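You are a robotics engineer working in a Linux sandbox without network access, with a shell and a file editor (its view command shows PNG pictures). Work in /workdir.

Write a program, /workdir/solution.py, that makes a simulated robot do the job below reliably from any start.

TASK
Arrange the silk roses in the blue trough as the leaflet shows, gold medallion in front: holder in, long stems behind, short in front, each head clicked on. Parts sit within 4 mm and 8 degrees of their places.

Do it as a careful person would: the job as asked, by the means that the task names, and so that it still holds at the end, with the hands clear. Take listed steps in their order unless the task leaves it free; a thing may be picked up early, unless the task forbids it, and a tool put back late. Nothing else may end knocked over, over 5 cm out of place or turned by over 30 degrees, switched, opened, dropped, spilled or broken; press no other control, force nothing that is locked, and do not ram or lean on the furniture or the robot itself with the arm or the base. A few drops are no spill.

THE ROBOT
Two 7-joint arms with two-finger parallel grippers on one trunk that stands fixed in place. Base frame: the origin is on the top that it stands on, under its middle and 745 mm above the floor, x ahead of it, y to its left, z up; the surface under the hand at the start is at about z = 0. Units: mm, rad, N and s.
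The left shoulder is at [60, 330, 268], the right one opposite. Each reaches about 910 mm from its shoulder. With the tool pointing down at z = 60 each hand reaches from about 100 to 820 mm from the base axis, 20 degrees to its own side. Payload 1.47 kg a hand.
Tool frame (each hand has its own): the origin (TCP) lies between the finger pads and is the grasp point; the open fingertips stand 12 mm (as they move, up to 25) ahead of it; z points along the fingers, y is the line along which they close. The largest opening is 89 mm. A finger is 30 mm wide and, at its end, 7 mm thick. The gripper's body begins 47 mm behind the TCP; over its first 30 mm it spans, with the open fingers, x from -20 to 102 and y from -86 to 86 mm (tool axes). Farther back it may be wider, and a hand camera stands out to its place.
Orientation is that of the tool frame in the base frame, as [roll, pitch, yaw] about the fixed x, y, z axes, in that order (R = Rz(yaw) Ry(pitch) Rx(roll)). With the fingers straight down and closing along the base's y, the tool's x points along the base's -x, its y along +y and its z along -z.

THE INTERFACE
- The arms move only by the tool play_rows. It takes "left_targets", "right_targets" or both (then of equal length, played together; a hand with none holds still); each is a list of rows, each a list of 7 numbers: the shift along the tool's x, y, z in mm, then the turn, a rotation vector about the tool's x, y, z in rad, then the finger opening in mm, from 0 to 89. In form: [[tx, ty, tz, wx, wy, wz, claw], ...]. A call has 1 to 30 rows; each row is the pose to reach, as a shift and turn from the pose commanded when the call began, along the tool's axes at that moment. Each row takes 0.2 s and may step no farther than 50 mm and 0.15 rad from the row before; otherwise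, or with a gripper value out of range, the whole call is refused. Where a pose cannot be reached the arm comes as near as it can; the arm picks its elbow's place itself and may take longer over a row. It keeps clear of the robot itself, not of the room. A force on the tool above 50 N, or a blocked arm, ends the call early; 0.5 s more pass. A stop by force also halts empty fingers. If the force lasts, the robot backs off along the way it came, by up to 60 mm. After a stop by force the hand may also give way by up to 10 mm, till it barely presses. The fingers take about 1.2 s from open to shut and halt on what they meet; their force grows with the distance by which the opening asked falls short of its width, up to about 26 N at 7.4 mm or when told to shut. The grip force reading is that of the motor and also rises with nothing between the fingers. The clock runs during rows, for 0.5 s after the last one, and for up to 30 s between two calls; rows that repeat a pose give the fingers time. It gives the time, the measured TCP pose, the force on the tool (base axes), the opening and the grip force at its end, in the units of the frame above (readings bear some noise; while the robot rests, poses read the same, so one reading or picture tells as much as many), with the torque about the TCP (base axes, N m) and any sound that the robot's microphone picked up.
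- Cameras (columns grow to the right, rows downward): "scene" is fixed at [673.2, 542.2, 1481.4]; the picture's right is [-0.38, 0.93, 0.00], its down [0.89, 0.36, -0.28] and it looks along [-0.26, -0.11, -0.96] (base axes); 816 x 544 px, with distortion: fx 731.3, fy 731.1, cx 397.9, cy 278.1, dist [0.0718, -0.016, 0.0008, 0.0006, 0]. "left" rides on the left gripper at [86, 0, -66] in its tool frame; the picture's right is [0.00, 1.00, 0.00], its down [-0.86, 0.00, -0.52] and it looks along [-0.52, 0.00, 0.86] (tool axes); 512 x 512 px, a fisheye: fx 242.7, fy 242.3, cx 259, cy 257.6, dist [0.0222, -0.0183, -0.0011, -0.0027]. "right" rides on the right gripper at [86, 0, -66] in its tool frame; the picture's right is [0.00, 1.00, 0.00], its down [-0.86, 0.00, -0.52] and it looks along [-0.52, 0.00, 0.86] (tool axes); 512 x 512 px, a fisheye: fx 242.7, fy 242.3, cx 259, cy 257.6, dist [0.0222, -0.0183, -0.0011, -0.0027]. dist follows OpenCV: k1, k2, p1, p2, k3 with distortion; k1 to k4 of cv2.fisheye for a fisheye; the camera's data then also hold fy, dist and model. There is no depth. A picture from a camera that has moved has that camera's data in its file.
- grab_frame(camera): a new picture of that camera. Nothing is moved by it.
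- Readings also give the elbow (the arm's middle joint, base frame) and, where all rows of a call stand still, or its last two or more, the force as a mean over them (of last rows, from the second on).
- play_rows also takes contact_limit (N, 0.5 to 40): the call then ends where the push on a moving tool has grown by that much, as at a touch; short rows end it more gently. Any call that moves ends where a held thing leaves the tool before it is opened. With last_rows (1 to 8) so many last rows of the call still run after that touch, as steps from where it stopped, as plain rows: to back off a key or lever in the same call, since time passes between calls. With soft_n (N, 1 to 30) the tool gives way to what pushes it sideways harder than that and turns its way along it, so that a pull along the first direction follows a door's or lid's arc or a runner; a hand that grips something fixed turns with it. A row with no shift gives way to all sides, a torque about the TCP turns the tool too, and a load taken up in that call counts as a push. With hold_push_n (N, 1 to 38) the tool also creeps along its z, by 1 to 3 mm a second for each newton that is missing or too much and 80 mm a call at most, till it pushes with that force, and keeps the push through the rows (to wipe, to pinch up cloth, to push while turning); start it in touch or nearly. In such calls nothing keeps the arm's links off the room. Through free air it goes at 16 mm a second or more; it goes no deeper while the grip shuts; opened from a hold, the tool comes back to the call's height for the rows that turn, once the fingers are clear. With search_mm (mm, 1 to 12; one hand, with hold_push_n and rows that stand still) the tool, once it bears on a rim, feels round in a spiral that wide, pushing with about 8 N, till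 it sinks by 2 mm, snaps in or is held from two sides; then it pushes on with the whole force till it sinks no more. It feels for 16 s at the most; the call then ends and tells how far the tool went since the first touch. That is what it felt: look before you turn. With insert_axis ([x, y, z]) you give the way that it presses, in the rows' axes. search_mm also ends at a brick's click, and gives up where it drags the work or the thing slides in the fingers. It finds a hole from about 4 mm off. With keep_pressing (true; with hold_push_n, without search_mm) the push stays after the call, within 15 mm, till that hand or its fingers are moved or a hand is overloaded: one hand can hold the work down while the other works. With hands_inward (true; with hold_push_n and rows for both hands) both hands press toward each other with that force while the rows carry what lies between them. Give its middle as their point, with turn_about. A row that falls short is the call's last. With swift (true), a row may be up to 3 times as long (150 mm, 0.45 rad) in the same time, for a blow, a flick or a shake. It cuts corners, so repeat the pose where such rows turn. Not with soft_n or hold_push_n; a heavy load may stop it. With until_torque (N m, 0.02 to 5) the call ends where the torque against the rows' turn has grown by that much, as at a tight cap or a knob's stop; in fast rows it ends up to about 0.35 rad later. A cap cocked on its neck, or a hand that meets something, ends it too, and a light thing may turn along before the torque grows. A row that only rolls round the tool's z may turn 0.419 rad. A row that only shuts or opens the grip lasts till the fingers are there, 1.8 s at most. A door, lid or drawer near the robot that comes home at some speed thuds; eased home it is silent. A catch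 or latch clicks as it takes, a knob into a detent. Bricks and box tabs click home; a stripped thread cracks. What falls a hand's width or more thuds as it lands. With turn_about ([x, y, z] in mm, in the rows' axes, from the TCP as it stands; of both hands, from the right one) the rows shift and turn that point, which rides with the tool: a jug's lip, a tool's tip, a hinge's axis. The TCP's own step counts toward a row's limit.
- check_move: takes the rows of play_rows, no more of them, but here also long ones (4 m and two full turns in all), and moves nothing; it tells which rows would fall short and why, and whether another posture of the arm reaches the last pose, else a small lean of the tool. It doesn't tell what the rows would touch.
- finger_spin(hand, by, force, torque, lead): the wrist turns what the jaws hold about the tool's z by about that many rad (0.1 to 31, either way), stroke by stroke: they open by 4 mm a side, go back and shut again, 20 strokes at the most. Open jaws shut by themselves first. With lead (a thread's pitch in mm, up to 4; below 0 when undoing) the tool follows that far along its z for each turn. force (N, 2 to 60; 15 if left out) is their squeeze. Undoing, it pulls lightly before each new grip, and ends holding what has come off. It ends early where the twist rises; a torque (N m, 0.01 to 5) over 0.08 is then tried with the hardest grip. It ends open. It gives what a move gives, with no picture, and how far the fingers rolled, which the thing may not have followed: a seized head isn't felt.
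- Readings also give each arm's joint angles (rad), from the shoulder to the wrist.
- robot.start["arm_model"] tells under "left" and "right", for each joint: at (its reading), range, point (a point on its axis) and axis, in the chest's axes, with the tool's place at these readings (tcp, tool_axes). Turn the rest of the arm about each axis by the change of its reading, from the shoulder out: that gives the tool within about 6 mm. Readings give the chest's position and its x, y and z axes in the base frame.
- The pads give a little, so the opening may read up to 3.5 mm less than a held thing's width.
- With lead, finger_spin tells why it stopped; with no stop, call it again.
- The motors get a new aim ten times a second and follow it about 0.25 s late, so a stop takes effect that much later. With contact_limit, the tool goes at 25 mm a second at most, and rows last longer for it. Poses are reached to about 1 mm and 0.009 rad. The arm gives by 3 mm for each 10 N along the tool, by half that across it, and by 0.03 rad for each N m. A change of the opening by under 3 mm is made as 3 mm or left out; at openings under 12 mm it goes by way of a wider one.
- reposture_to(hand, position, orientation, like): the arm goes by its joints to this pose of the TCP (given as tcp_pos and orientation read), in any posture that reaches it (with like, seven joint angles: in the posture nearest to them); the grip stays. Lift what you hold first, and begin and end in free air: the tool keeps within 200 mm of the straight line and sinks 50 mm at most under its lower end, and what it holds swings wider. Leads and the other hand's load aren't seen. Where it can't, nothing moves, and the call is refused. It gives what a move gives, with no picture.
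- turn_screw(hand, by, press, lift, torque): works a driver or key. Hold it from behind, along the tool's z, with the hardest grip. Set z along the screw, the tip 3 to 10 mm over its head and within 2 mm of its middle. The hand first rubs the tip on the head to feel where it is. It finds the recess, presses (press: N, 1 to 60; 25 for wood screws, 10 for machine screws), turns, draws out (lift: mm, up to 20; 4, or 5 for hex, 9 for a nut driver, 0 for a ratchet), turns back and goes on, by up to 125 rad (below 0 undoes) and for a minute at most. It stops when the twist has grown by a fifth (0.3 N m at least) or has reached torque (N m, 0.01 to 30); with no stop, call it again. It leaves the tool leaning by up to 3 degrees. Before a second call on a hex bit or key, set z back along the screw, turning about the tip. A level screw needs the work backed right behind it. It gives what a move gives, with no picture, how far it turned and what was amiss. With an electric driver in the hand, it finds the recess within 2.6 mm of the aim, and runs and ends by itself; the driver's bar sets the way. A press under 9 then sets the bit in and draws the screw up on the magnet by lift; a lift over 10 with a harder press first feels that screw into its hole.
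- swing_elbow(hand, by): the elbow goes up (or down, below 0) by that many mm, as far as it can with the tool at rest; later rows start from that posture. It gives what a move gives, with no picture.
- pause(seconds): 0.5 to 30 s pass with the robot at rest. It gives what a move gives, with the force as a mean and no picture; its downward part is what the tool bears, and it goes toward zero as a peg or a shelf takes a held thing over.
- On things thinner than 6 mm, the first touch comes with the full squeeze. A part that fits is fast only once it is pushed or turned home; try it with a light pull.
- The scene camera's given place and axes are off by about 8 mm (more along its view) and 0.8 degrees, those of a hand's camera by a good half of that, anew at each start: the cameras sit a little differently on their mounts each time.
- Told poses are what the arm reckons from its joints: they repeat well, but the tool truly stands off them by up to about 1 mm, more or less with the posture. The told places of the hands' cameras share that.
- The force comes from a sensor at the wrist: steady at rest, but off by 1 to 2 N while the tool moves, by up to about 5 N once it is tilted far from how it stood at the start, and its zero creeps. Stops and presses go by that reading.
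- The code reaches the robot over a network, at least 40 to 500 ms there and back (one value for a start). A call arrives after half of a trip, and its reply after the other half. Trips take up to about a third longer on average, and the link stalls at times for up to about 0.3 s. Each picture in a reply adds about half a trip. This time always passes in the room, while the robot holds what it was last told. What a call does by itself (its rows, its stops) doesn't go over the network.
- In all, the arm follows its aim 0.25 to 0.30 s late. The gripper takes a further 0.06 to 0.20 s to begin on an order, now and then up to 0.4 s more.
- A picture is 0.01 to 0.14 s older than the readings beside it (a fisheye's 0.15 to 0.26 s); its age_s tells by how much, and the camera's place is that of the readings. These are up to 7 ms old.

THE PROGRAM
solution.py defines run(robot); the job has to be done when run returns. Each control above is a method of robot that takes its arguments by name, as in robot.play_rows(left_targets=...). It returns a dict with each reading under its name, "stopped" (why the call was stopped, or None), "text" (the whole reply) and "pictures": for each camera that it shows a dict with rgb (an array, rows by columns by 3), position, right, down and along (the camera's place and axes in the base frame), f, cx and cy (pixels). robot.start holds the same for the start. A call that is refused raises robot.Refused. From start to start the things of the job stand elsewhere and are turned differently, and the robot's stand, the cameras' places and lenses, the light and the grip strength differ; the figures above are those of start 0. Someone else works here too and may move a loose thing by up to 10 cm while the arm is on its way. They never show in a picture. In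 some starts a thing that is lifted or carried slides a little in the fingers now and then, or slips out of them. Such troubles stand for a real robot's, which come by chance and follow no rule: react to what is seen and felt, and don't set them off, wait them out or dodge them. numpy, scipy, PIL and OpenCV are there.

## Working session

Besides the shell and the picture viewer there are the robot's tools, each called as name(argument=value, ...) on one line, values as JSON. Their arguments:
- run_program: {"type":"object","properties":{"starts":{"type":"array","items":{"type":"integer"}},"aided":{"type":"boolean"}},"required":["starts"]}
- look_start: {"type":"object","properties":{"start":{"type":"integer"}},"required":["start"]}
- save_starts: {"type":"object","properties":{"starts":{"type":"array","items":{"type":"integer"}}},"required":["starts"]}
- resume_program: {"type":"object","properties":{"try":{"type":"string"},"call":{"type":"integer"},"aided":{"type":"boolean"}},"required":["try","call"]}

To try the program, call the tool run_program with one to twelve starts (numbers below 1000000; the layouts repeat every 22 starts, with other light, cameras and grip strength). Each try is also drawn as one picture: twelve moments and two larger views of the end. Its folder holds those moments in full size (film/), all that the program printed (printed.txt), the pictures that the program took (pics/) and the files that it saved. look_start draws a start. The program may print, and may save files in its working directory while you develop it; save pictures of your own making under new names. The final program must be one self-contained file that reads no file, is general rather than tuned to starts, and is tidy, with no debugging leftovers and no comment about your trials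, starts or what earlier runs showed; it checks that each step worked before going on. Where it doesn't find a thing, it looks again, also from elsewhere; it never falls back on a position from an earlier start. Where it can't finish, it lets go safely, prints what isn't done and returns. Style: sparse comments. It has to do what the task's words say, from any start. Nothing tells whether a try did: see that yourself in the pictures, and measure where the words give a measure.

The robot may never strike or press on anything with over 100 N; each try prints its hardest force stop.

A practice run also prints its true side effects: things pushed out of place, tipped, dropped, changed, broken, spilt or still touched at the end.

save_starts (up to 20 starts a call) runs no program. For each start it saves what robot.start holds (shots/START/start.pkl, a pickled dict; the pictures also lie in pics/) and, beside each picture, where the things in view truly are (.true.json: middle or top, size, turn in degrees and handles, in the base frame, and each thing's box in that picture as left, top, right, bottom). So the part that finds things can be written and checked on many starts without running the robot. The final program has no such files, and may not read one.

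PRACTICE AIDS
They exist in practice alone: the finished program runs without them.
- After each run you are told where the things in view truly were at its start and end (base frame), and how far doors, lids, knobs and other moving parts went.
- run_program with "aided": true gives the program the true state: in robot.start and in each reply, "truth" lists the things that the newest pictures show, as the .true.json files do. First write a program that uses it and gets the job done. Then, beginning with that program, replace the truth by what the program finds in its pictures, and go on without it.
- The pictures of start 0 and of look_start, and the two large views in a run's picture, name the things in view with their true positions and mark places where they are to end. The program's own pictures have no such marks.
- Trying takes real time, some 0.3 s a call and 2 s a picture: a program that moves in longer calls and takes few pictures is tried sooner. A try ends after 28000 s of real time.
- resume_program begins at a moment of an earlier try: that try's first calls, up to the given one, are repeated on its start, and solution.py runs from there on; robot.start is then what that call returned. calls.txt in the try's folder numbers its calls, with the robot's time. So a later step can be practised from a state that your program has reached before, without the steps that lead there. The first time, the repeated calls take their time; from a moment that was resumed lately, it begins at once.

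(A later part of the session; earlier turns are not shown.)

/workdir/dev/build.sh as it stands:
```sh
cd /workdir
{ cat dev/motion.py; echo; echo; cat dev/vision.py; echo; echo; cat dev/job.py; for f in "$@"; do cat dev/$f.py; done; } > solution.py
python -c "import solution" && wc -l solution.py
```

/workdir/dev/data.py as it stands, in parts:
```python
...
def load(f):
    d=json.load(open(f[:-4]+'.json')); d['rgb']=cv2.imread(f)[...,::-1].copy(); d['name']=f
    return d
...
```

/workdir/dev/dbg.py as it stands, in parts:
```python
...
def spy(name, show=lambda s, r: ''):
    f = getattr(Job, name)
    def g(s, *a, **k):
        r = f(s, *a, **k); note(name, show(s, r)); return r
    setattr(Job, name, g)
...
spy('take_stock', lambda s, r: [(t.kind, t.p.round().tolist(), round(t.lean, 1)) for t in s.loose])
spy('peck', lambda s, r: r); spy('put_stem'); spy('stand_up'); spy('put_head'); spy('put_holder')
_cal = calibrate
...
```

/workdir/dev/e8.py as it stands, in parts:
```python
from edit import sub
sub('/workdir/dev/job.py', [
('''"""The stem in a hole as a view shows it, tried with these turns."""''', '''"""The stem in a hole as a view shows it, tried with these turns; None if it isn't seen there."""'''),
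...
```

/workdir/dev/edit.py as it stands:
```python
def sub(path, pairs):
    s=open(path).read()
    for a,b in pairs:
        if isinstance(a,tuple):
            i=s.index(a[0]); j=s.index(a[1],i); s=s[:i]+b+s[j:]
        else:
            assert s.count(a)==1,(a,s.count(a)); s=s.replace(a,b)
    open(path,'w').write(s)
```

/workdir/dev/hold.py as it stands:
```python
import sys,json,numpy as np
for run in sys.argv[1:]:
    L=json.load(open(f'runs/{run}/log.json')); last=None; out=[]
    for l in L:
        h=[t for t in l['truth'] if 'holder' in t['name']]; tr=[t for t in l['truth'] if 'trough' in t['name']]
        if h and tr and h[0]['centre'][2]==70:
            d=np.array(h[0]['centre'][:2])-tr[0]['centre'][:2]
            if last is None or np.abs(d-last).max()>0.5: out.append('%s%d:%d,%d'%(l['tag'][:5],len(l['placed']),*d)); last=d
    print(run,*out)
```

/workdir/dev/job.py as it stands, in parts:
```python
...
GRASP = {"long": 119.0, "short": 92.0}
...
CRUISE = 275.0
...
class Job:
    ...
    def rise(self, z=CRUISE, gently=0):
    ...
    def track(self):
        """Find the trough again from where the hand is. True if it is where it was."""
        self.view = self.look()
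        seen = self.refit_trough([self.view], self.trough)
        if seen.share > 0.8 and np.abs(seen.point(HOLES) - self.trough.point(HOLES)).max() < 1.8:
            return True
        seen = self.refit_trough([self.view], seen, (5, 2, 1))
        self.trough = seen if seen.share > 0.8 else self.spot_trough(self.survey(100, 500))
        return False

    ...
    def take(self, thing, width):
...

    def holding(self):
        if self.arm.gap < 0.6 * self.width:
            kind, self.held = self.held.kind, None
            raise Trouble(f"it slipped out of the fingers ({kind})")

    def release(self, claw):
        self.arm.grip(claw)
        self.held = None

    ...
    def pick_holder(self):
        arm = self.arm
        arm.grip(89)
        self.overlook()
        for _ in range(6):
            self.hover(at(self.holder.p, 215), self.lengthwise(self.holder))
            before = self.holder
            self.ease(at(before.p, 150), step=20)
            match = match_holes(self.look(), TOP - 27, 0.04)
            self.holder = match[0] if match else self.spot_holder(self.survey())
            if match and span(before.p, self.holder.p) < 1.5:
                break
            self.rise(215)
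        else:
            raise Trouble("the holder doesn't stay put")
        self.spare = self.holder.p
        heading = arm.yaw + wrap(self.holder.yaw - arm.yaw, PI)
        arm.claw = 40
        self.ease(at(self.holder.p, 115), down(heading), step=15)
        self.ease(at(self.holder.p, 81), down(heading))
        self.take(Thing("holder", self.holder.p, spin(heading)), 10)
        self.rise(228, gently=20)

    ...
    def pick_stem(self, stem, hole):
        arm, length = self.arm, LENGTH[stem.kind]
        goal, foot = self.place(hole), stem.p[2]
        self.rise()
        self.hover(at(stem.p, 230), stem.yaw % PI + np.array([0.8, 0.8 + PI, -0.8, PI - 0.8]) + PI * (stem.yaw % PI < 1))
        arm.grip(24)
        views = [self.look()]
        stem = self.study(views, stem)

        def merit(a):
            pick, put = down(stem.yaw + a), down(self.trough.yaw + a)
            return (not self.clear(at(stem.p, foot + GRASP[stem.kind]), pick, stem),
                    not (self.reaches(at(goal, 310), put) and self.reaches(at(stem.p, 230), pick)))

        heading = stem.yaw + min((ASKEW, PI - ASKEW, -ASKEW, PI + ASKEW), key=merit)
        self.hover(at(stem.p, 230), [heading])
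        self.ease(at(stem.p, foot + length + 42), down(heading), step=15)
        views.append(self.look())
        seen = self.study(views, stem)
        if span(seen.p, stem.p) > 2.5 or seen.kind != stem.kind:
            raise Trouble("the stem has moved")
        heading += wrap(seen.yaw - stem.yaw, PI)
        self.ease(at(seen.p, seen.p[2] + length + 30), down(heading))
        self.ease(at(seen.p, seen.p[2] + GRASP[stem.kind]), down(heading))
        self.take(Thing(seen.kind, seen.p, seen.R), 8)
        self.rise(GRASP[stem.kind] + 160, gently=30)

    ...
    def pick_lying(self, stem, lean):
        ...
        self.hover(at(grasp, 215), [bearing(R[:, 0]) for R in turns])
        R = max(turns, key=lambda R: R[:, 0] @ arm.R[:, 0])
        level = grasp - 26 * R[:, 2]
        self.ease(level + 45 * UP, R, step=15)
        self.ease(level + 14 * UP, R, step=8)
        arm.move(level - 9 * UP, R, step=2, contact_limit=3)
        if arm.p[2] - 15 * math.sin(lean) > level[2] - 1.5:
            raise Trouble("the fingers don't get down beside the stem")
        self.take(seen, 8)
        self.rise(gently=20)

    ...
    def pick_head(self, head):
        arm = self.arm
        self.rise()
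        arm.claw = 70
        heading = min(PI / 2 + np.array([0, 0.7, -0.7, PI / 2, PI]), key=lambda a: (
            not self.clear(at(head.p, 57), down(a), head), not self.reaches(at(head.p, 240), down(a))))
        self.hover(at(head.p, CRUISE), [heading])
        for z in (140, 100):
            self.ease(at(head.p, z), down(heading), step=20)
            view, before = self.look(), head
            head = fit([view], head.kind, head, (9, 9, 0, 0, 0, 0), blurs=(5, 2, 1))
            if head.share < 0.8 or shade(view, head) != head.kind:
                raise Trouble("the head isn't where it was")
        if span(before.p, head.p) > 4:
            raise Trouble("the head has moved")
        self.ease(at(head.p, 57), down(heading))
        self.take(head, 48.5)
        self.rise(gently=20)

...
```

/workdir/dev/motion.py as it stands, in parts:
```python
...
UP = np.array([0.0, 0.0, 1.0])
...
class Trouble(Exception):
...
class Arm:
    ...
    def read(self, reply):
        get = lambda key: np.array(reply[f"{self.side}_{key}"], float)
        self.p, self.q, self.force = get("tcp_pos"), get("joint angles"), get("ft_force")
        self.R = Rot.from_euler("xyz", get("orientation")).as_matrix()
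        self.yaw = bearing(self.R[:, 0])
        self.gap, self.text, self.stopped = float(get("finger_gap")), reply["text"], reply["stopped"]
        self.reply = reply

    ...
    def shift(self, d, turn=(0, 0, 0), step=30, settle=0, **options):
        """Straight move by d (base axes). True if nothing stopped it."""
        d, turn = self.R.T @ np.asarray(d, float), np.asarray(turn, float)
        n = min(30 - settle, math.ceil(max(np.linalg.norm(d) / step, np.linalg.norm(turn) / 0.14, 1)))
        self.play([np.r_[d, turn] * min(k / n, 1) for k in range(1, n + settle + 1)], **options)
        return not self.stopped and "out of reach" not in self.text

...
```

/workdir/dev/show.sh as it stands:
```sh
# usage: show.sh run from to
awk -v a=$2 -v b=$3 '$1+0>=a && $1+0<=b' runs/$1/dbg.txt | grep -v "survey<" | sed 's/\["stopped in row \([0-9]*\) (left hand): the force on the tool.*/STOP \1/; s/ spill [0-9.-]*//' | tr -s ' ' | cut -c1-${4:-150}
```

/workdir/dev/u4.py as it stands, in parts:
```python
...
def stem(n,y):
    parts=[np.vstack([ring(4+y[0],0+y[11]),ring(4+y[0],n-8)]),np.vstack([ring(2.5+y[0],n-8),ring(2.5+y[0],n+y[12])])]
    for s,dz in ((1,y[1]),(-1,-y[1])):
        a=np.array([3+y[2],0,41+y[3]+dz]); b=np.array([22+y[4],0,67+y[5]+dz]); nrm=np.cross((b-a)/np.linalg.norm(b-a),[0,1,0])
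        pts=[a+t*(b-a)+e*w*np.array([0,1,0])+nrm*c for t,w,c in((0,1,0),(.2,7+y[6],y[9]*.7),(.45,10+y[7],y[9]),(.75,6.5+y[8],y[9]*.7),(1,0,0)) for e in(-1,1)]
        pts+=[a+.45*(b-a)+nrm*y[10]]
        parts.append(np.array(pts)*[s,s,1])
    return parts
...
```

```bash
cd /workdir && cat dev/motion.py > solution.py && cat >> solution.py <<'EOF'


def run(robot):
    np.set_printoptions(precision=1, suppress=True)
    arm = Arm.__new__(Arm); arm.robot, arm.side, arm.claw = robot, "left", 0
    arm.read(robot.start)
    def say(tag, ok):
        r = robot.grab_frame(camera="left")
        print(tag, ok, arm.p, arm.force, arm.gap, [(t['name'][:4], t['centre'], t['yaw'], t['tilt']) for t in r['truth'] if 'board' in t['name'] or ('long' in t['name'] and t['tilt'] > 30)])
    x, y = arm.R[:, 0].copy(), arm.R[:, 1].copy()
    for tag, d, turn in (('foot+side', 15 * (y - x), [0, 0, 0]), ('yaw+', 0 * x, [0, 0, 0.3]), ('yaw-', 0 * x, [0, 0, -0.6]), ('yaw+', 0 * x, [0, 0, 0.3]),
                         ('roll+', 3 * UP, [0.3, 0, 0]), ('roll-', 3 * UP, [-0.6, 0, 0]), ('roll+', 0 * UP, [0.3, 0, 0]), ('top', 10 * x, [0, 0, 0])):
        say(tag, arm.shift(d, turn, step=4, contact_limit=11))
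        ok = arm.shift(15 * UP, step=4, contact_limit=9)
        say('  up', ok)
        if ok: break
EOF
```

```text
(no output)
```

resume_program(try="028_start124", call=141, aided=true)

```text
start 124: the program ran to its end; ended at 250 s after 16 calls; force stops 0; side effects: rose stem0 is still touched; picture: runs/031_start124/film.png
truly, at the start (base frame, mm): blue flower trough middle [311.0, 327.0, 47.0], turned 91.0 degrees; green stem holder middle [456.0, 330.0, 43.0], turned 91.0 degrees; long rose stem middle [281.0, -20.0, 22.0], turned 55.0 degrees; long rose stem middle [291.0, 72.0, 73.0], turned -179.0 degrees; long rose stem middle [289.0, 147.0, 73.0], turned -179.0 degrees; short rose stem middle [422.0, 0.0, 56.0], turned -179.0 degrees; short rose stem middle [421.0, 74.0, 56.0], turned -179.0 degrees; short rose stem middle [419.0, 149.0, 56.0], turned -179.0 degrees; white silk rose middle [411.0, 586.0, 42.0], turned 91.0 degrees; red silk rose middle [292.0, 502.0, 42.0], turned 91.0 degrees; white silk rose middle [289.0, 666.0, 42.0], turned 91.0 degrees; pink silk rose middle [412.0, 504.0, 42.0], turned 91.0 degrees; yellow silk rose middle [409.0, 668.0, 42.0], turned 91.0 degrees; pink silk rose middle [291.0, 584.0, 42.0], turned 91.0 degrees; brown work board middle [356.0, 328.0, 16.0], turned 91.0 degrees
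truly, at the end (base frame, mm): blue flower trough middle [312.0, 327.0, 47.0], turned 91.0 degrees; green stem holder middle [310.0, 326.0, 70.0], turned 91.0 degrees; long rose stem middle [271.0, -17.0, 35.0], turned 46.0 degrees; long rose stem middle [281.0, 391.0, 108.0], turned 91.0 degrees; long rose stem middle [282.0, 326.0, 108.0], turned 92.0 degrees; short rose stem middle [425.0, -1.0, 56.0], turned -179.0 degrees; short rose stem middle [423.0, 74.0, 56.0], turned -179.0 degrees; short rose stem middle [421.0, 149.0, 56.0], turned -179.0 degrees; white silk rose middle [411.0, 586.0, 42.0], turned 91.0 degrees; red silk rose middle [293.0, 501.0, 42.0], turned 91.0 degrees; white silk rose middle [289.0, 665.0, 42.0], turned 91.0 degrees; pink silk rose middle [413.0, 504.0, 42.0], turned 91.0 degrees; yellow silk rose middle [409.0, 668.0, 42.0], turned 91.0 degrees; pink silk rose middle [291.0, 583.0, 42.0], turned 91.0 degrees; brown work board middle [357.0, 328.0, 16.0], turned 91.0 degrees
foot+side False [295.3 -36.8  42.5] [-2.8  0.6  0.8] 8.0 [('long', [271.0, -21.0, 21.0], 56.0, 88), ('brow', [355.0, 328.0, 16.0], 91.0, 0)]
  up False [295.7 -36.7  42.8] [-2.2  1.   0.1] 8.0 [('long', [271.0, -21.0, 22.0], 57.0, 89), ('brow', [355.0, 328.0, 16.0], 91.0, 0)]
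yaw+ True [293.8 -38.2  43.2] [-7.4 -2.1 -0.8] 14.1 [('long', [270.0, -20.0, 22.0], 52.0, 88), ('brow', [355.0, 328.0, 16.0], 91.0, 0)]
  up False [295.8 -38.1  45.2] [ 2.3 -0.2 -3.3] 12.8 [('long', [272.0, -19.0, 22.0], 51.0, 87), ('brow', [356.0, 328.0, 16.0], 91.0, 0)]
yaw- False [299.6 -34.1  45.3] [0.2 2.  1. ] 8.3 [('long', [273.0, -23.0, 23.0], 68.0, 86), ('brow', [354.0, 328.0, 16.0], 91.0, 0)]
  up False [298.7 -33.8  47.9] [-1.9  2.6  0.6] 8.0 [('long', [271.0, -23.0, 25.0], 69.0, 85), ('brow', [354.0, 328.0, 16.0], 91.0, 0)]
yaw+ True [292.4 -37.5  47.5] [-10.6  -0.5   1. ] 8.3 [('long', [269.0, -20.0, 25.0], 52.0, 86), ('brow', [356.0, 328.0, 16.0], 91.0, 0)]
  up True [293.9 -34.1  60.2] [-8.4  3.8 -3. ] 8.0 [('long', [271.0, -17.0, 35.0], 46.0, 80), ('brow', [357.0, 328.0, 16.0], 91.0, 0)]
```

```bash
cd /workdir && cat dev/motion.py > solution.py && cat >> solution.py <<'EOF'


def run(robot):
    np.set_printoptions(precision=1, suppress=True)
    arm = Arm.__new__(Arm); arm.robot, arm.side, arm.claw = robot, "left", 0
    arm.read(robot.start)
    def say(tag):
        r = robot.grab_frame(camera="left")
        print(tag, arm.p, arm.force, arm.gap, [(t['name'][:4], t['centre'], t['yaw'], t['tilt']) for t in r['truth'] if 'board' in t['name'] or ('long' in t['name'] and t['tilt'] > 30)])
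    for k in range(12):
        arm.shift(np.clip((10 + arm.force[2]) * 0.3, 0.5, 3) * UP, settle=12)
        say(k)
EOF
```

```text
(no output)
```

resume_program(try="028_start124", call=141, aided=true)

```text
start 124: the program ran to its end; ended at 278 s after 24 calls; force stops 0; side effects: rose stem0 is still touched; picture: runs/032_start124/film.png
truly, at the start (base frame, mm): blue flower trough middle [311.0, 327.0, 47.0], turned 91.0 degrees; green stem holder middle [456.0, 330.0, 43.0], turned 91.0 degrees; long rose stem middle [281.0, -20.0, 22.0], turned 55.0 degrees; long rose stem middle [291.0, 72.0, 73.0], turned -179.0 degrees; long rose stem middle [289.0, 147.0, 73.0], turned -179.0 degrees; short rose stem middle [422.0, 0.0, 56.0], turned -179.0 degrees; short rose stem middle [421.0, 74.0, 56.0], turned -179.0 degrees; short rose stem middle [419.0, 149.0, 56.0], turned -179.0 degrees; white silk rose middle [411.0, 586.0, 42.0], turned 91.0 degrees; red silk rose middle [292.0, 502.0, 42.0], turned 91.0 degrees; white silk rose middle [289.0, 666.0, 42.0], turned 91.0 degrees; pink silk rose middle [412.0, 504.0, 42.0], turned 91.0 degrees; yellow silk rose middle [409.0, 668.0, 42.0], turned 91.0 degrees; pink silk rose middle [291.0, 584.0, 42.0], turned 91.0 degrees; brown work board middle [356.0, 328.0, 16.0], turned 91.0 degrees
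truly, at the end (base frame, mm): blue flower trough middle [311.0, 327.0, 47.0], turned 91.0 degrees; green stem holder middle [309.0, 327.0, 70.0], turned 91.0 degrees; long rose stem middle [274.0, -20.0, 42.0], turned 56.0 degrees; long rose stem middle [280.0, 392.0, 108.0], turned 91.0 degrees; long rose stem middle [281.0, 326.0, 108.0], turned 91.0 degrees; short rose stem middle [423.0, 0.0, 56.0], turned -179.0 degrees; short rose stem middle [421.0, 75.0, 56.0], turned -179.0 degrees; short rose stem middle [420.0, 150.0, 56.0], turned -179.0 degrees; white silk rose middle [411.0, 586.0, 42.0], turned 91.0 degrees; red silk rose middle [292.0, 502.0, 42.0], turned 91.0 degrees; white silk rose middle [289.0, 666.0, 42.0], turned 91.0 degrees; pink silk rose middle [412.0, 504.0, 42.0], turned 91.0 degrees; yellow silk rose middle [409.0, 668.0, 42.0], turned 91.0 degrees; pink silk rose middle [291.0, 584.0, 42.0], turned 91.0 degrees; brown work board middle [356.0, 328.0, 16.0], turned 91.0 degrees
0 [297.8 -36.7  43.6] [-1.4  0.4 -5.8] 8.0 [('long', [273.0, -21.0, 22.0], 57.0, 88), ('brow', [356.0, 328.0, 16.0], 91.0, 0)]
1 [297.8 -36.6  45. ] [-1.3  0.5 -5.5] 8.0 [('long', [273.0, -21.0, 24.0], 57.0, 88), ('brow', [356.0, 328.0, 16.0], 91.0, 0)]
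2 [297.3 -36.7  46.3] [-1.2  0.1 -5.6] 8.0 [('long', [273.0, -21.0, 25.0], 57.0, 88), ('brow', [356.0, 328.0, 16.0], 91.0, 0)]
3 [297.5 -36.6  47.7] [-2.4 -1.3 -6. ] 8.0 [('long', [273.0, -21.0, 26.0], 57.0, 88), ('brow', [356.0, 328.0, 16.0], 91.0, 0)]
4 [297.3 -36.7  48.6] [-2.3 -1.4 -4.5] 8.0 [('long', [273.0, -21.0, 27.0], 57.0, 88), ('brow', [356.0, 328.0, 16.0], 91.0, 0)]
5 [297.2 -36.8  49.8] [-3.4 -0.7 -5.6] 8.0 [('long', [273.0, -21.0, 28.0], 57.0, 88), ('brow', [356.0, 328.0, 16.0], 91.0, 0)]
6 [297.  -36.8  51. ] [-3.8 -1.  -5.3] 8.0 [('long', [272.0, -21.0, 30.0], 57.0, 88), ('brow', [356.0, 328.0, 16.0], 91.0, 0)]
7 [297.1 -36.7  52.3] [-3.2 -1.  -5.7] 8.0 [('long', [272.0, -21.0, 31.0], 57.0, 88), ('brow', [356.0, 328.0, 16.0], 91.0, 0)]
8 [296.9 -36.6  53.8] [-3.8 -0.4 -4.9] 8.0 [('long', [272.0, -21.0, 32.0], 57.0, 88), ('brow', [356.0, 328.0, 16.0], 91.0, 0)]
9 [298.7 -36.7  57.5] [-0.1 -0.2  0.4] 8.0 [('long', [274.0, -21.0, 36.0], 56.0, 87), ('brow', [356.0, 328.0, 16.0], 91.0, 0)]
10 [298.3 -36.5  60.2] [0.1 0.1 0.6] 8.0 [('long', [274.0, -21.0, 38.0], 56.0, 87), ('brow', [356.0, 328.0, 16.0], 91.0, 0)]
11 [298.2 -36.5  63.7] [-0.2  0.1  0.2] 8.0 [('long', [274.0, -20.0, 42.0], 56.0, 87), ('brow', [356.0, 328.0, 16.0], 91.0, 0)]
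```

```bash
cd /workdir && sh dev/show.sh 028_start124 640 790 170 | head -60; python - <<'EOF'
import json
L=json.load(open('/workdir/runs/028_start124/log.json'))
last={}
for l in L:
    if l['t']>1400: break
    s=[(t['name'][:5],t['centre'],t['tilt']) for t in l['truth'] if ('silk' in t['name'] or 'stem' in t['name']) and t['tilt']>1 and t['centre'][1]>200]
    if s and ('head' in l['tag'] or 'track' in l['tag']): print(l['t'],l['tag'],s)
EOF
```

```text
 642.3 aim [338.8 229.44 168.7 ]
 643.4 X [339.3 228.5 173.3] [-0.5 0.2 1.6] STOP 3
 647.4 aim [338.88 232.56 170.7 ]
 649.8 X [338.9 231.8 160.1] [0.1 0.2 2. ] STOP 8
 651.7 X [338.9 232.1 159.8] [ 0.1 -0.1 3.8] STOP 5
 655.7 aim [340.62 230.44 170.9 ]
 658.2 X [340.6 229.9 160.2] [-0.1 0.4 1.8] STOP 8
 660.0 X [340.7 229.1 159.8] [0. 0.5 3.4] STOP 5
 664.2 aim [337.61 230.64 170.7 ]
 666.6 X [338.1 229.8 160.2] [-0.6 0.4 1.4] STOP 8
 668.6 X [338. 229.3 159.8] [0.1 0.5 3.8] STOP 5
 670.5 aim [340.28 232.21 170.3 ]
 672.9 X [340.6 231.8 160.1] [-0.6 0.2 1.3] STOP 8
 674.7 X [340.5 230.7 159.8] [-0.6 0.6 2.9] STOP 5
 678.7 aim [337.5 230.76 171.1 ]
 681.2 X [337.6 230. 160.3] [-0.2 0.2 1.5] STOP 8
 683.0 X [337.2 229.9 159.9] [-0.5 -0.1 3.8] STOP 5
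 687.0 aim [338.61 230.81 171. ]
 689.5 X [338.8 229.8 160.3] [-0.5 0.1 1.8] STOP 8
 691.3 X [338.9 229.7 160. ] [-0.7 0.2 4. ] STOP 5
 695.3 aim [338.91 229.33 171. ]
 696.7 X [339.4 228.4 173. ] [-0.6 -0.3 1.7] STOP 4
 700.9 aim [339.81 233.22 171.7 ]
 703.4 X [339.3 232.8 160. ] [-0.4 -0.3 1.7] STOP 8
 705.2 X [338.9 232.3 159.7] [0. 0.2 4. ] STOP 5
 709.2 aim [340.25 230.06 170.2 ]
 711.6 X [340.8 229.4 160.1] [-0.3 0.9 1.8] STOP 8
 713.4 X [340.3 228.8 159.6] [-0.4 1.2 3.5] STOP 5
 717.4 aim [337.49 230.75 170.9 ]
 719.9 X [338.1 229.7 160.3] [-0.3 0.3 1.4] STOP 8
 721.7 X [337. 229.5 160.1] [-0.5 0.3 3.8] STOP 5
 725.8 aim [340.38 232.82 170.7 ]
 728.2 X [340.8 231.8 160. ] [-0.1 0. 1.8] STOP 8
 730.0 X [340.2 231.2 159.6] [-0.1 0.2 3.9] STOP 5
 734.0 aim [337.99 232.13 171.8 ]
 736.7 X [338.4 231.1 160.2] [-0.4 0.2 1.5] STOP 8
 738.5 X [337.3 230.9 159.9] [0.2 0. 3.5] STOP 5
 742.5 aim [340.58 228.32 170.4 ]
 743.8 X [340.7 227.8 173.2] [-0.4 0.2 1.4] STOP 3
 747.9 aim [337.36 228.16 170.8 ]
 749.2 X [337.5 227.5 173.4] [-0.3 -0.3 1.5] STOP 4
 753.3 aim [340.78 233.92 170.8 ]
 755.8 X [341.2 233.8 160.1] [-0.1 -0.3 1.4] STOP 8
 757.6 X [341.2 232.8 159.8] [-0.2 0. 3.7] STOP 5
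 761.6 aim [337.66 233.95 170.5 ]
 764.0 X [337.8 233.2 160.2] [-0.5 0.3 1.7] STOP 8
 765.8 X [337.4 233. 159.9] [-0.1 -0.2 4. ] STOP 5
 769.8 aim [342.28 231.75 171.7 ]
 772.3 X [342.4 231.1 160. ] [-0.2 0.1 1.5] STOP 8
 774.2 X [342.3 230.4 159.3] [-0.1 0.2 3.3] STOP 5
 778.3 aim [336.59 230.74 170.4 ]
 780.6 X [336.4 229.9 160.2] [-0.3 0.2 1.9] STOP 8
 782.7 X [336. 229.6 159.7] [-0.4 0.8 3.9] STOP 5
 785.6 aim [339.2 227.75 170.7 ]
 787.0 X [338.8 227.6 173.3] [-0.1 0.4 1.5] STOP 4
273.9 track<approach [('white', [407.0, 542.0, 43.0], 17), ('red s', [290.0, 457.0, 43.0], 16), ('pink ', [411.0, 461.0, 43.0], 16), ('yello', [405.0, 624.0, 43.0], 17), ('pink ', [288.0, 539.0, 43.0], 17)]
275.4 track<approach [('white', [407.0, 542.0, 43.0], 17), ('red s', [290.0, 457.0, 43.0], 16), ('pink ', [411.0, 461.0, 43.0], 16), ('yello', [405.0, 624.0, 43.0], 17), ('pink ', [288.0, 539.0, 43.0], 17)]
333.9 track<approach [('white', [407.0, 541.0, 43.0], 20), ('red s', [291.0, 457.0, 43.0], 16), ('pink ', [412.0, 461.0, 43.0], 17), ('yello', [405.0, 624.0, 43.0], 19), ('pink ', [288.0, 538.0, 43.0], 18)]
391.4 track<approach [('white', [407.0, 541.0, 43.0], 20), ('red s', [292.0, 457.0, 43.0], 17), ('pink ', [411.0, 461.0, 43.0], 17), ('yello', [405.0, 624.0, 43.0], 19), ('pink ', [288.0, 539.0, 43.0], 17)]
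476.3 track<approach [('white', [407.0, 541.0, 43.0], 20), ('red s', [291.0, 457.0, 43.0], 17), ('pink ', [411.0, 461.0, 43.0], 17), ('yello', [405.0, 624.0, 43.0], 19), ('pink ', [289.0, 539.0, 43.0], 17)]
518.8 track<approach [('white', [407.0, 542.0, 43.0], 19), ('red s', [291.0, 457.0, 42.0], 17), ('pink ', [411.0, 461.0, 42.0], 16), ('yello', [405.0, 624.0, 43.0], 19), ('pink ', [288.0, 539.0, 42.0], 16)]
568.2 track<approach [('white', [407.0, 542.0, 43.0], 19), ('red s', [291.0, 457.0, 42.0], 16), ('pink ', [411.0, 461.0, 42.0], 16), ('yello', [405.0, 624.0, 43.0], 19), ('pink ', [289.0, 539.0, 42.0], 16)]
613.5 pick_head<crown [('white', [407.0, 542.0, 43.0], 19), ('red s', [291.0, 457.0, 42.0], 16), ('pink ', [411.0, 461.0, 42.0], 16), ('yello', [405.0, 624.0, 43.0], 19), ('pink ', [289.0, 539.0, 42.0], 16)]
616.0 pick_head<crown [('white', [407.0, 542.0, 43.0], 19), ('red s', [291.0, 457.0, 42.0], 16), ('pink ', [411.0, 461.0, 42.0], 16), ('yello', [405.0, 624.0, 43.0], 19), ('pink ', [289.0, 539.0, 42.0], 16)]
629.1 track<approach [('white', [407.0, 542.0, 43.0], 19), ('red s', [291.0, 457.0, 42.0], 16), ('pink ', [339.0, 234.0, 260.0], 16), ('yello', [405.0, 624.0, 43.0], 19), ('pink ', [289.0, 539.0, 42.0], 16)]
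995.9 pick_head<crown [('white', [407.0, 542.0, 43.0], 17), ('red s', [291.0, 457.0, 42.0], 16), ('pink ', [412.0, 434.0, 27.0], 50), ('yello', [405.0, 624.0, 43.0], 18), ('pink ', [288.0, 539.0, 42.0], 16)]
1026.5 pick_head<crown [('white', [407.0, 542.0, 43.0], 17), ('red s', [291.0, 457.0, 42.0], 16), ('pink ', [412.0, 434.0, 27.0], 50), ('yello', [405.0, 624.0, 43.0], 18), ('pink ', [288.0, 539.0, 42.0], 16)]
1054.3 pick_head<crown [('white', [407.0, 542.0, 43.0], 17), ('red s', [291.0, 457.0, 42.0], 16), ('pink ', [412.0, 434.0, 27.0], 50), ('yello', [405.0, 624.0, 43.0], 18), ('pink ', [288.0, 539.0, 42.0], 16)]
1081.6 pick_head<crown [('white', [407.0, 542.0, 43.0], 17), ('red s', [291.0, 457.0, 42.0], 16), ('pink ', [412.0, 434.0, 27.0], 50), ('yello', [405.0, 624.0, 43.0], 18), ('pink ', [288.0, 539.0, 42.0], 16)]
1084.1 pick_head<crown [('white', [407.0, 542.0, 43.0], 17), ('red s', [291.0, 457.0, 42.0], 16), ('pink ', [412.0, 434.0, 27.0], 50), ('yello', [405.0, 624.0, 43.0], 18), ('pink ', [288.0, 539.0, 42.0], 16)]
1096.8 track<approach [('white', [407.0, 542.0, 43.0], 17), ('red s', [291.0, 457.0, 42.0], 16), ('pink ', [412.0, 434.0, 27.0], 50), ('yello', [338.0, 299.0, 260.0], 16), ('pink ', [288.0, 539.0, 42.0], 16)]
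```

```bash
cd /workdir && python dev/hold.py 028_start148 028_start170 028_start168 028_start1 028_start3 028_start4 028_start5; for r in 028_start4 028_start168 028_start170; do echo $r; grep -E "prepare|fit refit_trough" runs/$r/dbg.txt | sed 's/.*trough \[/[/; s/dyaw.*share//' | tr -s ' ' | cut -c1-110 | awk 'NR%2==0'; done
```

```text
028_start148 track0:0,0 check1:-1,0 check3:-1,-1 crown6:-2,0 crown9:-1,0
028_start170 track0:-1,1 check1:-1,0 check2:-2,1 check4:-2,-1 check5:-1,0 check6:-1,1
028_start168 track0:-2,0 check3:-2,1 check3:-1,1 check4:-1,2 check5:-1,1 check6:-1,2 crown6:-2,2 crown10:0,2 crown11:1,2
028_start1 track0:0,0 check1:-1,1 check2:-2,0 check3:-2,1 check4:-2,-1 check5:0,0 check5:-1,0 check6:-1,1 crown6:-1,0 crown9:0,0 crown10:1,0
028_start3 track0:1,-1 check1:-1,-1 check2:0,-1 check3:-1,-1 check5:-1,0 check6:0,-1 crown7:0,0 crown10:-1,0 crown11:0,0
028_start4 track0:0,0 check1:1,0 check2:1,1 check3:0,2 check4:1,1 check5:0,1 check6:0,2 crown7:2,2 crown10:1,2 crown11:2,2
028_start5 track0:1,-1 check1:0,1 check2:-1,1 check3:0,1 check4:0,0 check5:0,1 check6:-1,1 crown7:0,1 crown9:1,1
028_start4
 16.0 look 1 survey<prepare [399.8 503.4 274.9] -3.14 88.8
 19.2 look 3 survey<prepare [399.9 231.8 275. ] -3.14 88.8
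 23.0 look 5 survey<prepare [399.9 -40.2 274.4] -3.14 88.8
 30.3 look 7 prepare<g [402.2 208.7 216.9] 2.95 88.8
 35.1 look 9 prepare<g [384.7 351.3 165.1] -1.32 88.8
 44.1 look 11 prepare<g [333.8 304.4 164.5] 0.96 88.8
[257.21 278.85 0. ] d [0.32 0.72 0. ] 0.97 err [ 0.21 -0.15 0. ] yaw -0.3 tilt 0.0/0
 51.3 look 13 find_front<prepare [321.7 279.5 214.8] 0.01 88.8
[257.13 278.7 0. ] d [-0.08 -0.15 0. ] 0.98 err [ 0.13 -0.3 0. ] yaw -0.6 tilt 0.0/0
[255.73 278.56 0. ] d [-1.4 -0.14 0. ] 0.99 err [-1.27 -0.44 0. ] yaw -0.3 tilt 0.0/0
[256.98 278.47 0. ] d [-0.15 -0.23 0. ] 0.99 err [-0.02 -0.53 0. ] yaw -0.6 tilt 0.0/0
[257.2 280.55 0. ] d [ 0.04 -0.01 0. ] 0.98 err [0.2 1.55 0. ] yaw -0.5 tilt 0.0/0
[257.3 279.54 0. ] d [ 0.1 -1.01 0. ] 0.99 err [0.3 0.54 0. ] yaw -0.5 tilt 0.0/0
[256.79 280.27 0. ] d [-0.41 -0.28 0. ] 0.98 err [-0.21 1.27 0. ] yaw -0.1 tilt 0.0/0
[256.17 278.78 0. ] d [-1.03 -1.76 0. ] 0.99 err [-0.83 -0.22 0. ] yaw -0.5 tilt 0.0/0
[256.49 280.52 0. ] d [-0.71 -0.03 0. ] 0.98 err [-0.51 1.52 0. ] yaw -0.4 tilt 0.0/0
[256.97 278.16 0. ] d [-0.23 -2.38 0. ] 0.99 err [-0.03 -0.84 0. ] yaw -0.6 tilt 0.0/0
[257.12 278.62 0. ] d [0.08 0.42 0. ] 0.98 err [ 0.12 -0.38 0. ] yaw -0.6 tilt 0.0/0
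028_start168
 18.3 look 1 survey<prepare [399.8 505.1 274.8] -3.14 88.8
 22.6 look 3 survey<prepare [400.3 232.6 275.2] -3.14 88.8
 27.4 look 5 survey<prepare [399.4 -39.1 274.9] -3.14 88.8
 36.6 look 7 prepare<g [467.4 264.7 217.2] 3.11 88.8
 42.3 look 9 prepare<g [423.8 395.8 165.5] -1.18 88.8
 50.8 look 11 prepare<g [388.4 340.8 164.6] 1.09 88.8
[310.26 327.68 0. ] d [ 0.21 -0.09 0. ] 0.98 err [-0.74 0.68 0. ] yaw 0.1 tilt 0.0/0
 60.1 look 13 find_front<prepare [374.3 328.4 215.5] 0.02 88.8
[310.37 327.63 0. ] d [ 0.11 -0.04 0. ] 0.98 err [-0.63 0.63 0. ] yaw 0.1 tilt 0.0/0
[308.42 326.69 0. ] d [-1.95 -0.94 0. ] 0.99 err [-2.58 -0.31 0. ] yaw 0.2 tilt 0.0/0
[309.87 327.96 0. ] d [1.46 1.28 0. ] 1.00 err [-1.13 0.96 0. ] yaw 0.1 tilt 0.0/0
[310.54 328.7 0. ] d [2.13 2.02 0. ] 0.98 err [-0.46 1.7 0. ] yaw 0.2 tilt 0.0/0
[309.82 328.94 0. ] d [-0.66 0.19 0. ] 0.99 err [-1.18 1.94 0. ] yaw -0.0 tilt 0.0/0
[309.94 327.97 0. ] d [-0.54 -0.77 0. ] 0.99 err [-1.06 0.97 0. ] yaw 0.0 tilt 0.0/0
[309.92 327.8 0. ] d [-0.56 -0.95 0. ] 0.99 err [-1.08 0.8 0. ] yaw 0.0 tilt 0.0/0
[309.89 327.63 0. ] d [-0.59 -1.12 0. ] 0.99 err [-1.11 0.63 0. ] yaw 0.1 tilt 0.0/0
[310.26 328.32 0. ] d [-0.22 -0.43 0. ] 0.99 err [-0.74 1.32 0. ] yaw 0.0 tilt 0.0/0
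[310.25 328.93 0. ] d [-0.23 0.18 0. ] 0.99 err [-0.75 1.93 -0. ] yaw 0.1 tilt 0.0/0
028_start170
 17.3 look 1 survey<prepare [399.9 503.7 275.1] -3.14 88.8
 20.4 look 3 survey<prepare [400.1 231.9 275.1] -3.14 88.8
 24.0 look 5 survey<prepare [399.8 -40.3 274.2] -3.14 88.8
 31.2 look 7 prepare<g [453.7 242.6 216.9] 3.05 88.8
 35.9 look 9 prepare<g [419.4 381.5 164.9] -1.22 88.8
 43.4 look 11 prepare<g [374. 327.9 165.3] 1.05 88.8
[299.64 311.83 0. ] d [-0.11 0.25 0. ] 0.98 err [-0.36 -0.17 0. ] yaw 0.1 tilt 0.0/0
 51.8 look 13 find_front<prepare [363.6 312. 215.3] 0.0 88.8
[299.43 311.92 0. ] d [-0.2 0.09 0. ] 0.98 err [-0.57 -0.08 0. ] yaw 0.1 tilt 0.0/0
[298.53 310.82 0. ] d [-0.91 -1.1 0. ] 0.98 err [-1.47 -1.18 0. ] yaw 0.3 tilt 0.0/0
[299.39 311.73 0. ] d [-0.04 -0.19 0. ] 0.99 err [-0.61 -0.27 -0. ] yaw 0.1 tilt 0.0/0
[299.08 312.75 0. ] d [-0.36 0.83 0. ] 0.99 err [-0.92 0.75 -0. ] yaw -0.0 tilt 0.0/0
[300.13 312.9 0. ] d [0.69 0.97 0. ] 0.99 err [0.13 0.9 0. ] yaw 0.6 tilt 0.0/0
[299.03 311.49 0. ] d [-0.4 -0.43 0. ] 0.99 err [-0.97 -0.51 0. ] yaw 0.2 tilt 0.0/0
[298.59 312.18 0. ] d [-0.85 0.26 0. ] 0.98 err [-1.41 0.18 0. ] yaw 0.2 tilt 0.0/0
[299.84 311.65 0. ] d [ 0.41 -0.28 0. ] 0.98 err [-0.16 -0.35 -0. ] yaw 0.2 tilt 0.0/0
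```

```bash
cd /workdir/dev && cat > e9.py <<'EOF'
from edit import sub
sub('/workdir/dev/job.py', [
(""".max() < 1.8:""", """.max() < 3.5:"""),
('''    def holding(self):
''', '''    def lift(self, z=CRUISE):
        """Raise what was gripped. If it is caught, a light and steady pull eases it out."""
        arm = self.arm
        free, rest = arm.p[2] + 22, arm.force[2]
        arm.shift(25 * UP, step=6, contact_limit=5)
        for _ in range(40):
            if arm.p[2] > free:
                return self.rise(z)
            arm.shift(np.clip(3 - 0.3 * (rest - arm.force[2]), 0, 3) * UP, settle=12)
        self.release(self.width + 12)
        raise Trouble("it is caught")

    def holding(self):
'''),
("self.rise(228, gently=20)", "self.lift(228)"),
("self.rise(GRASP[stem.kind] + 160, gently=30)", "self.lift(GRASP[stem.kind] + 160)"),
('''        self.take(seen, 8)
        self.rise(gently=20)''', '''        self.take(seen, 8)
        self.lift()'''),
('''        self.take(head, 48.5)
        self.rise(gently=20)''', '''        self.take(head, 48.5)
        self.lift()'''),
])
sub('/workdir/dev/dbg.py', [("spy('peck', lambda s, r: r);", "spy('lift', lambda s, r: s.arm.force); spy('peck', lambda s, r: r);")])
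EOF
python e9.py && cd .. && sh dev/build.sh dbg
```

```text
1216 solution.py
```

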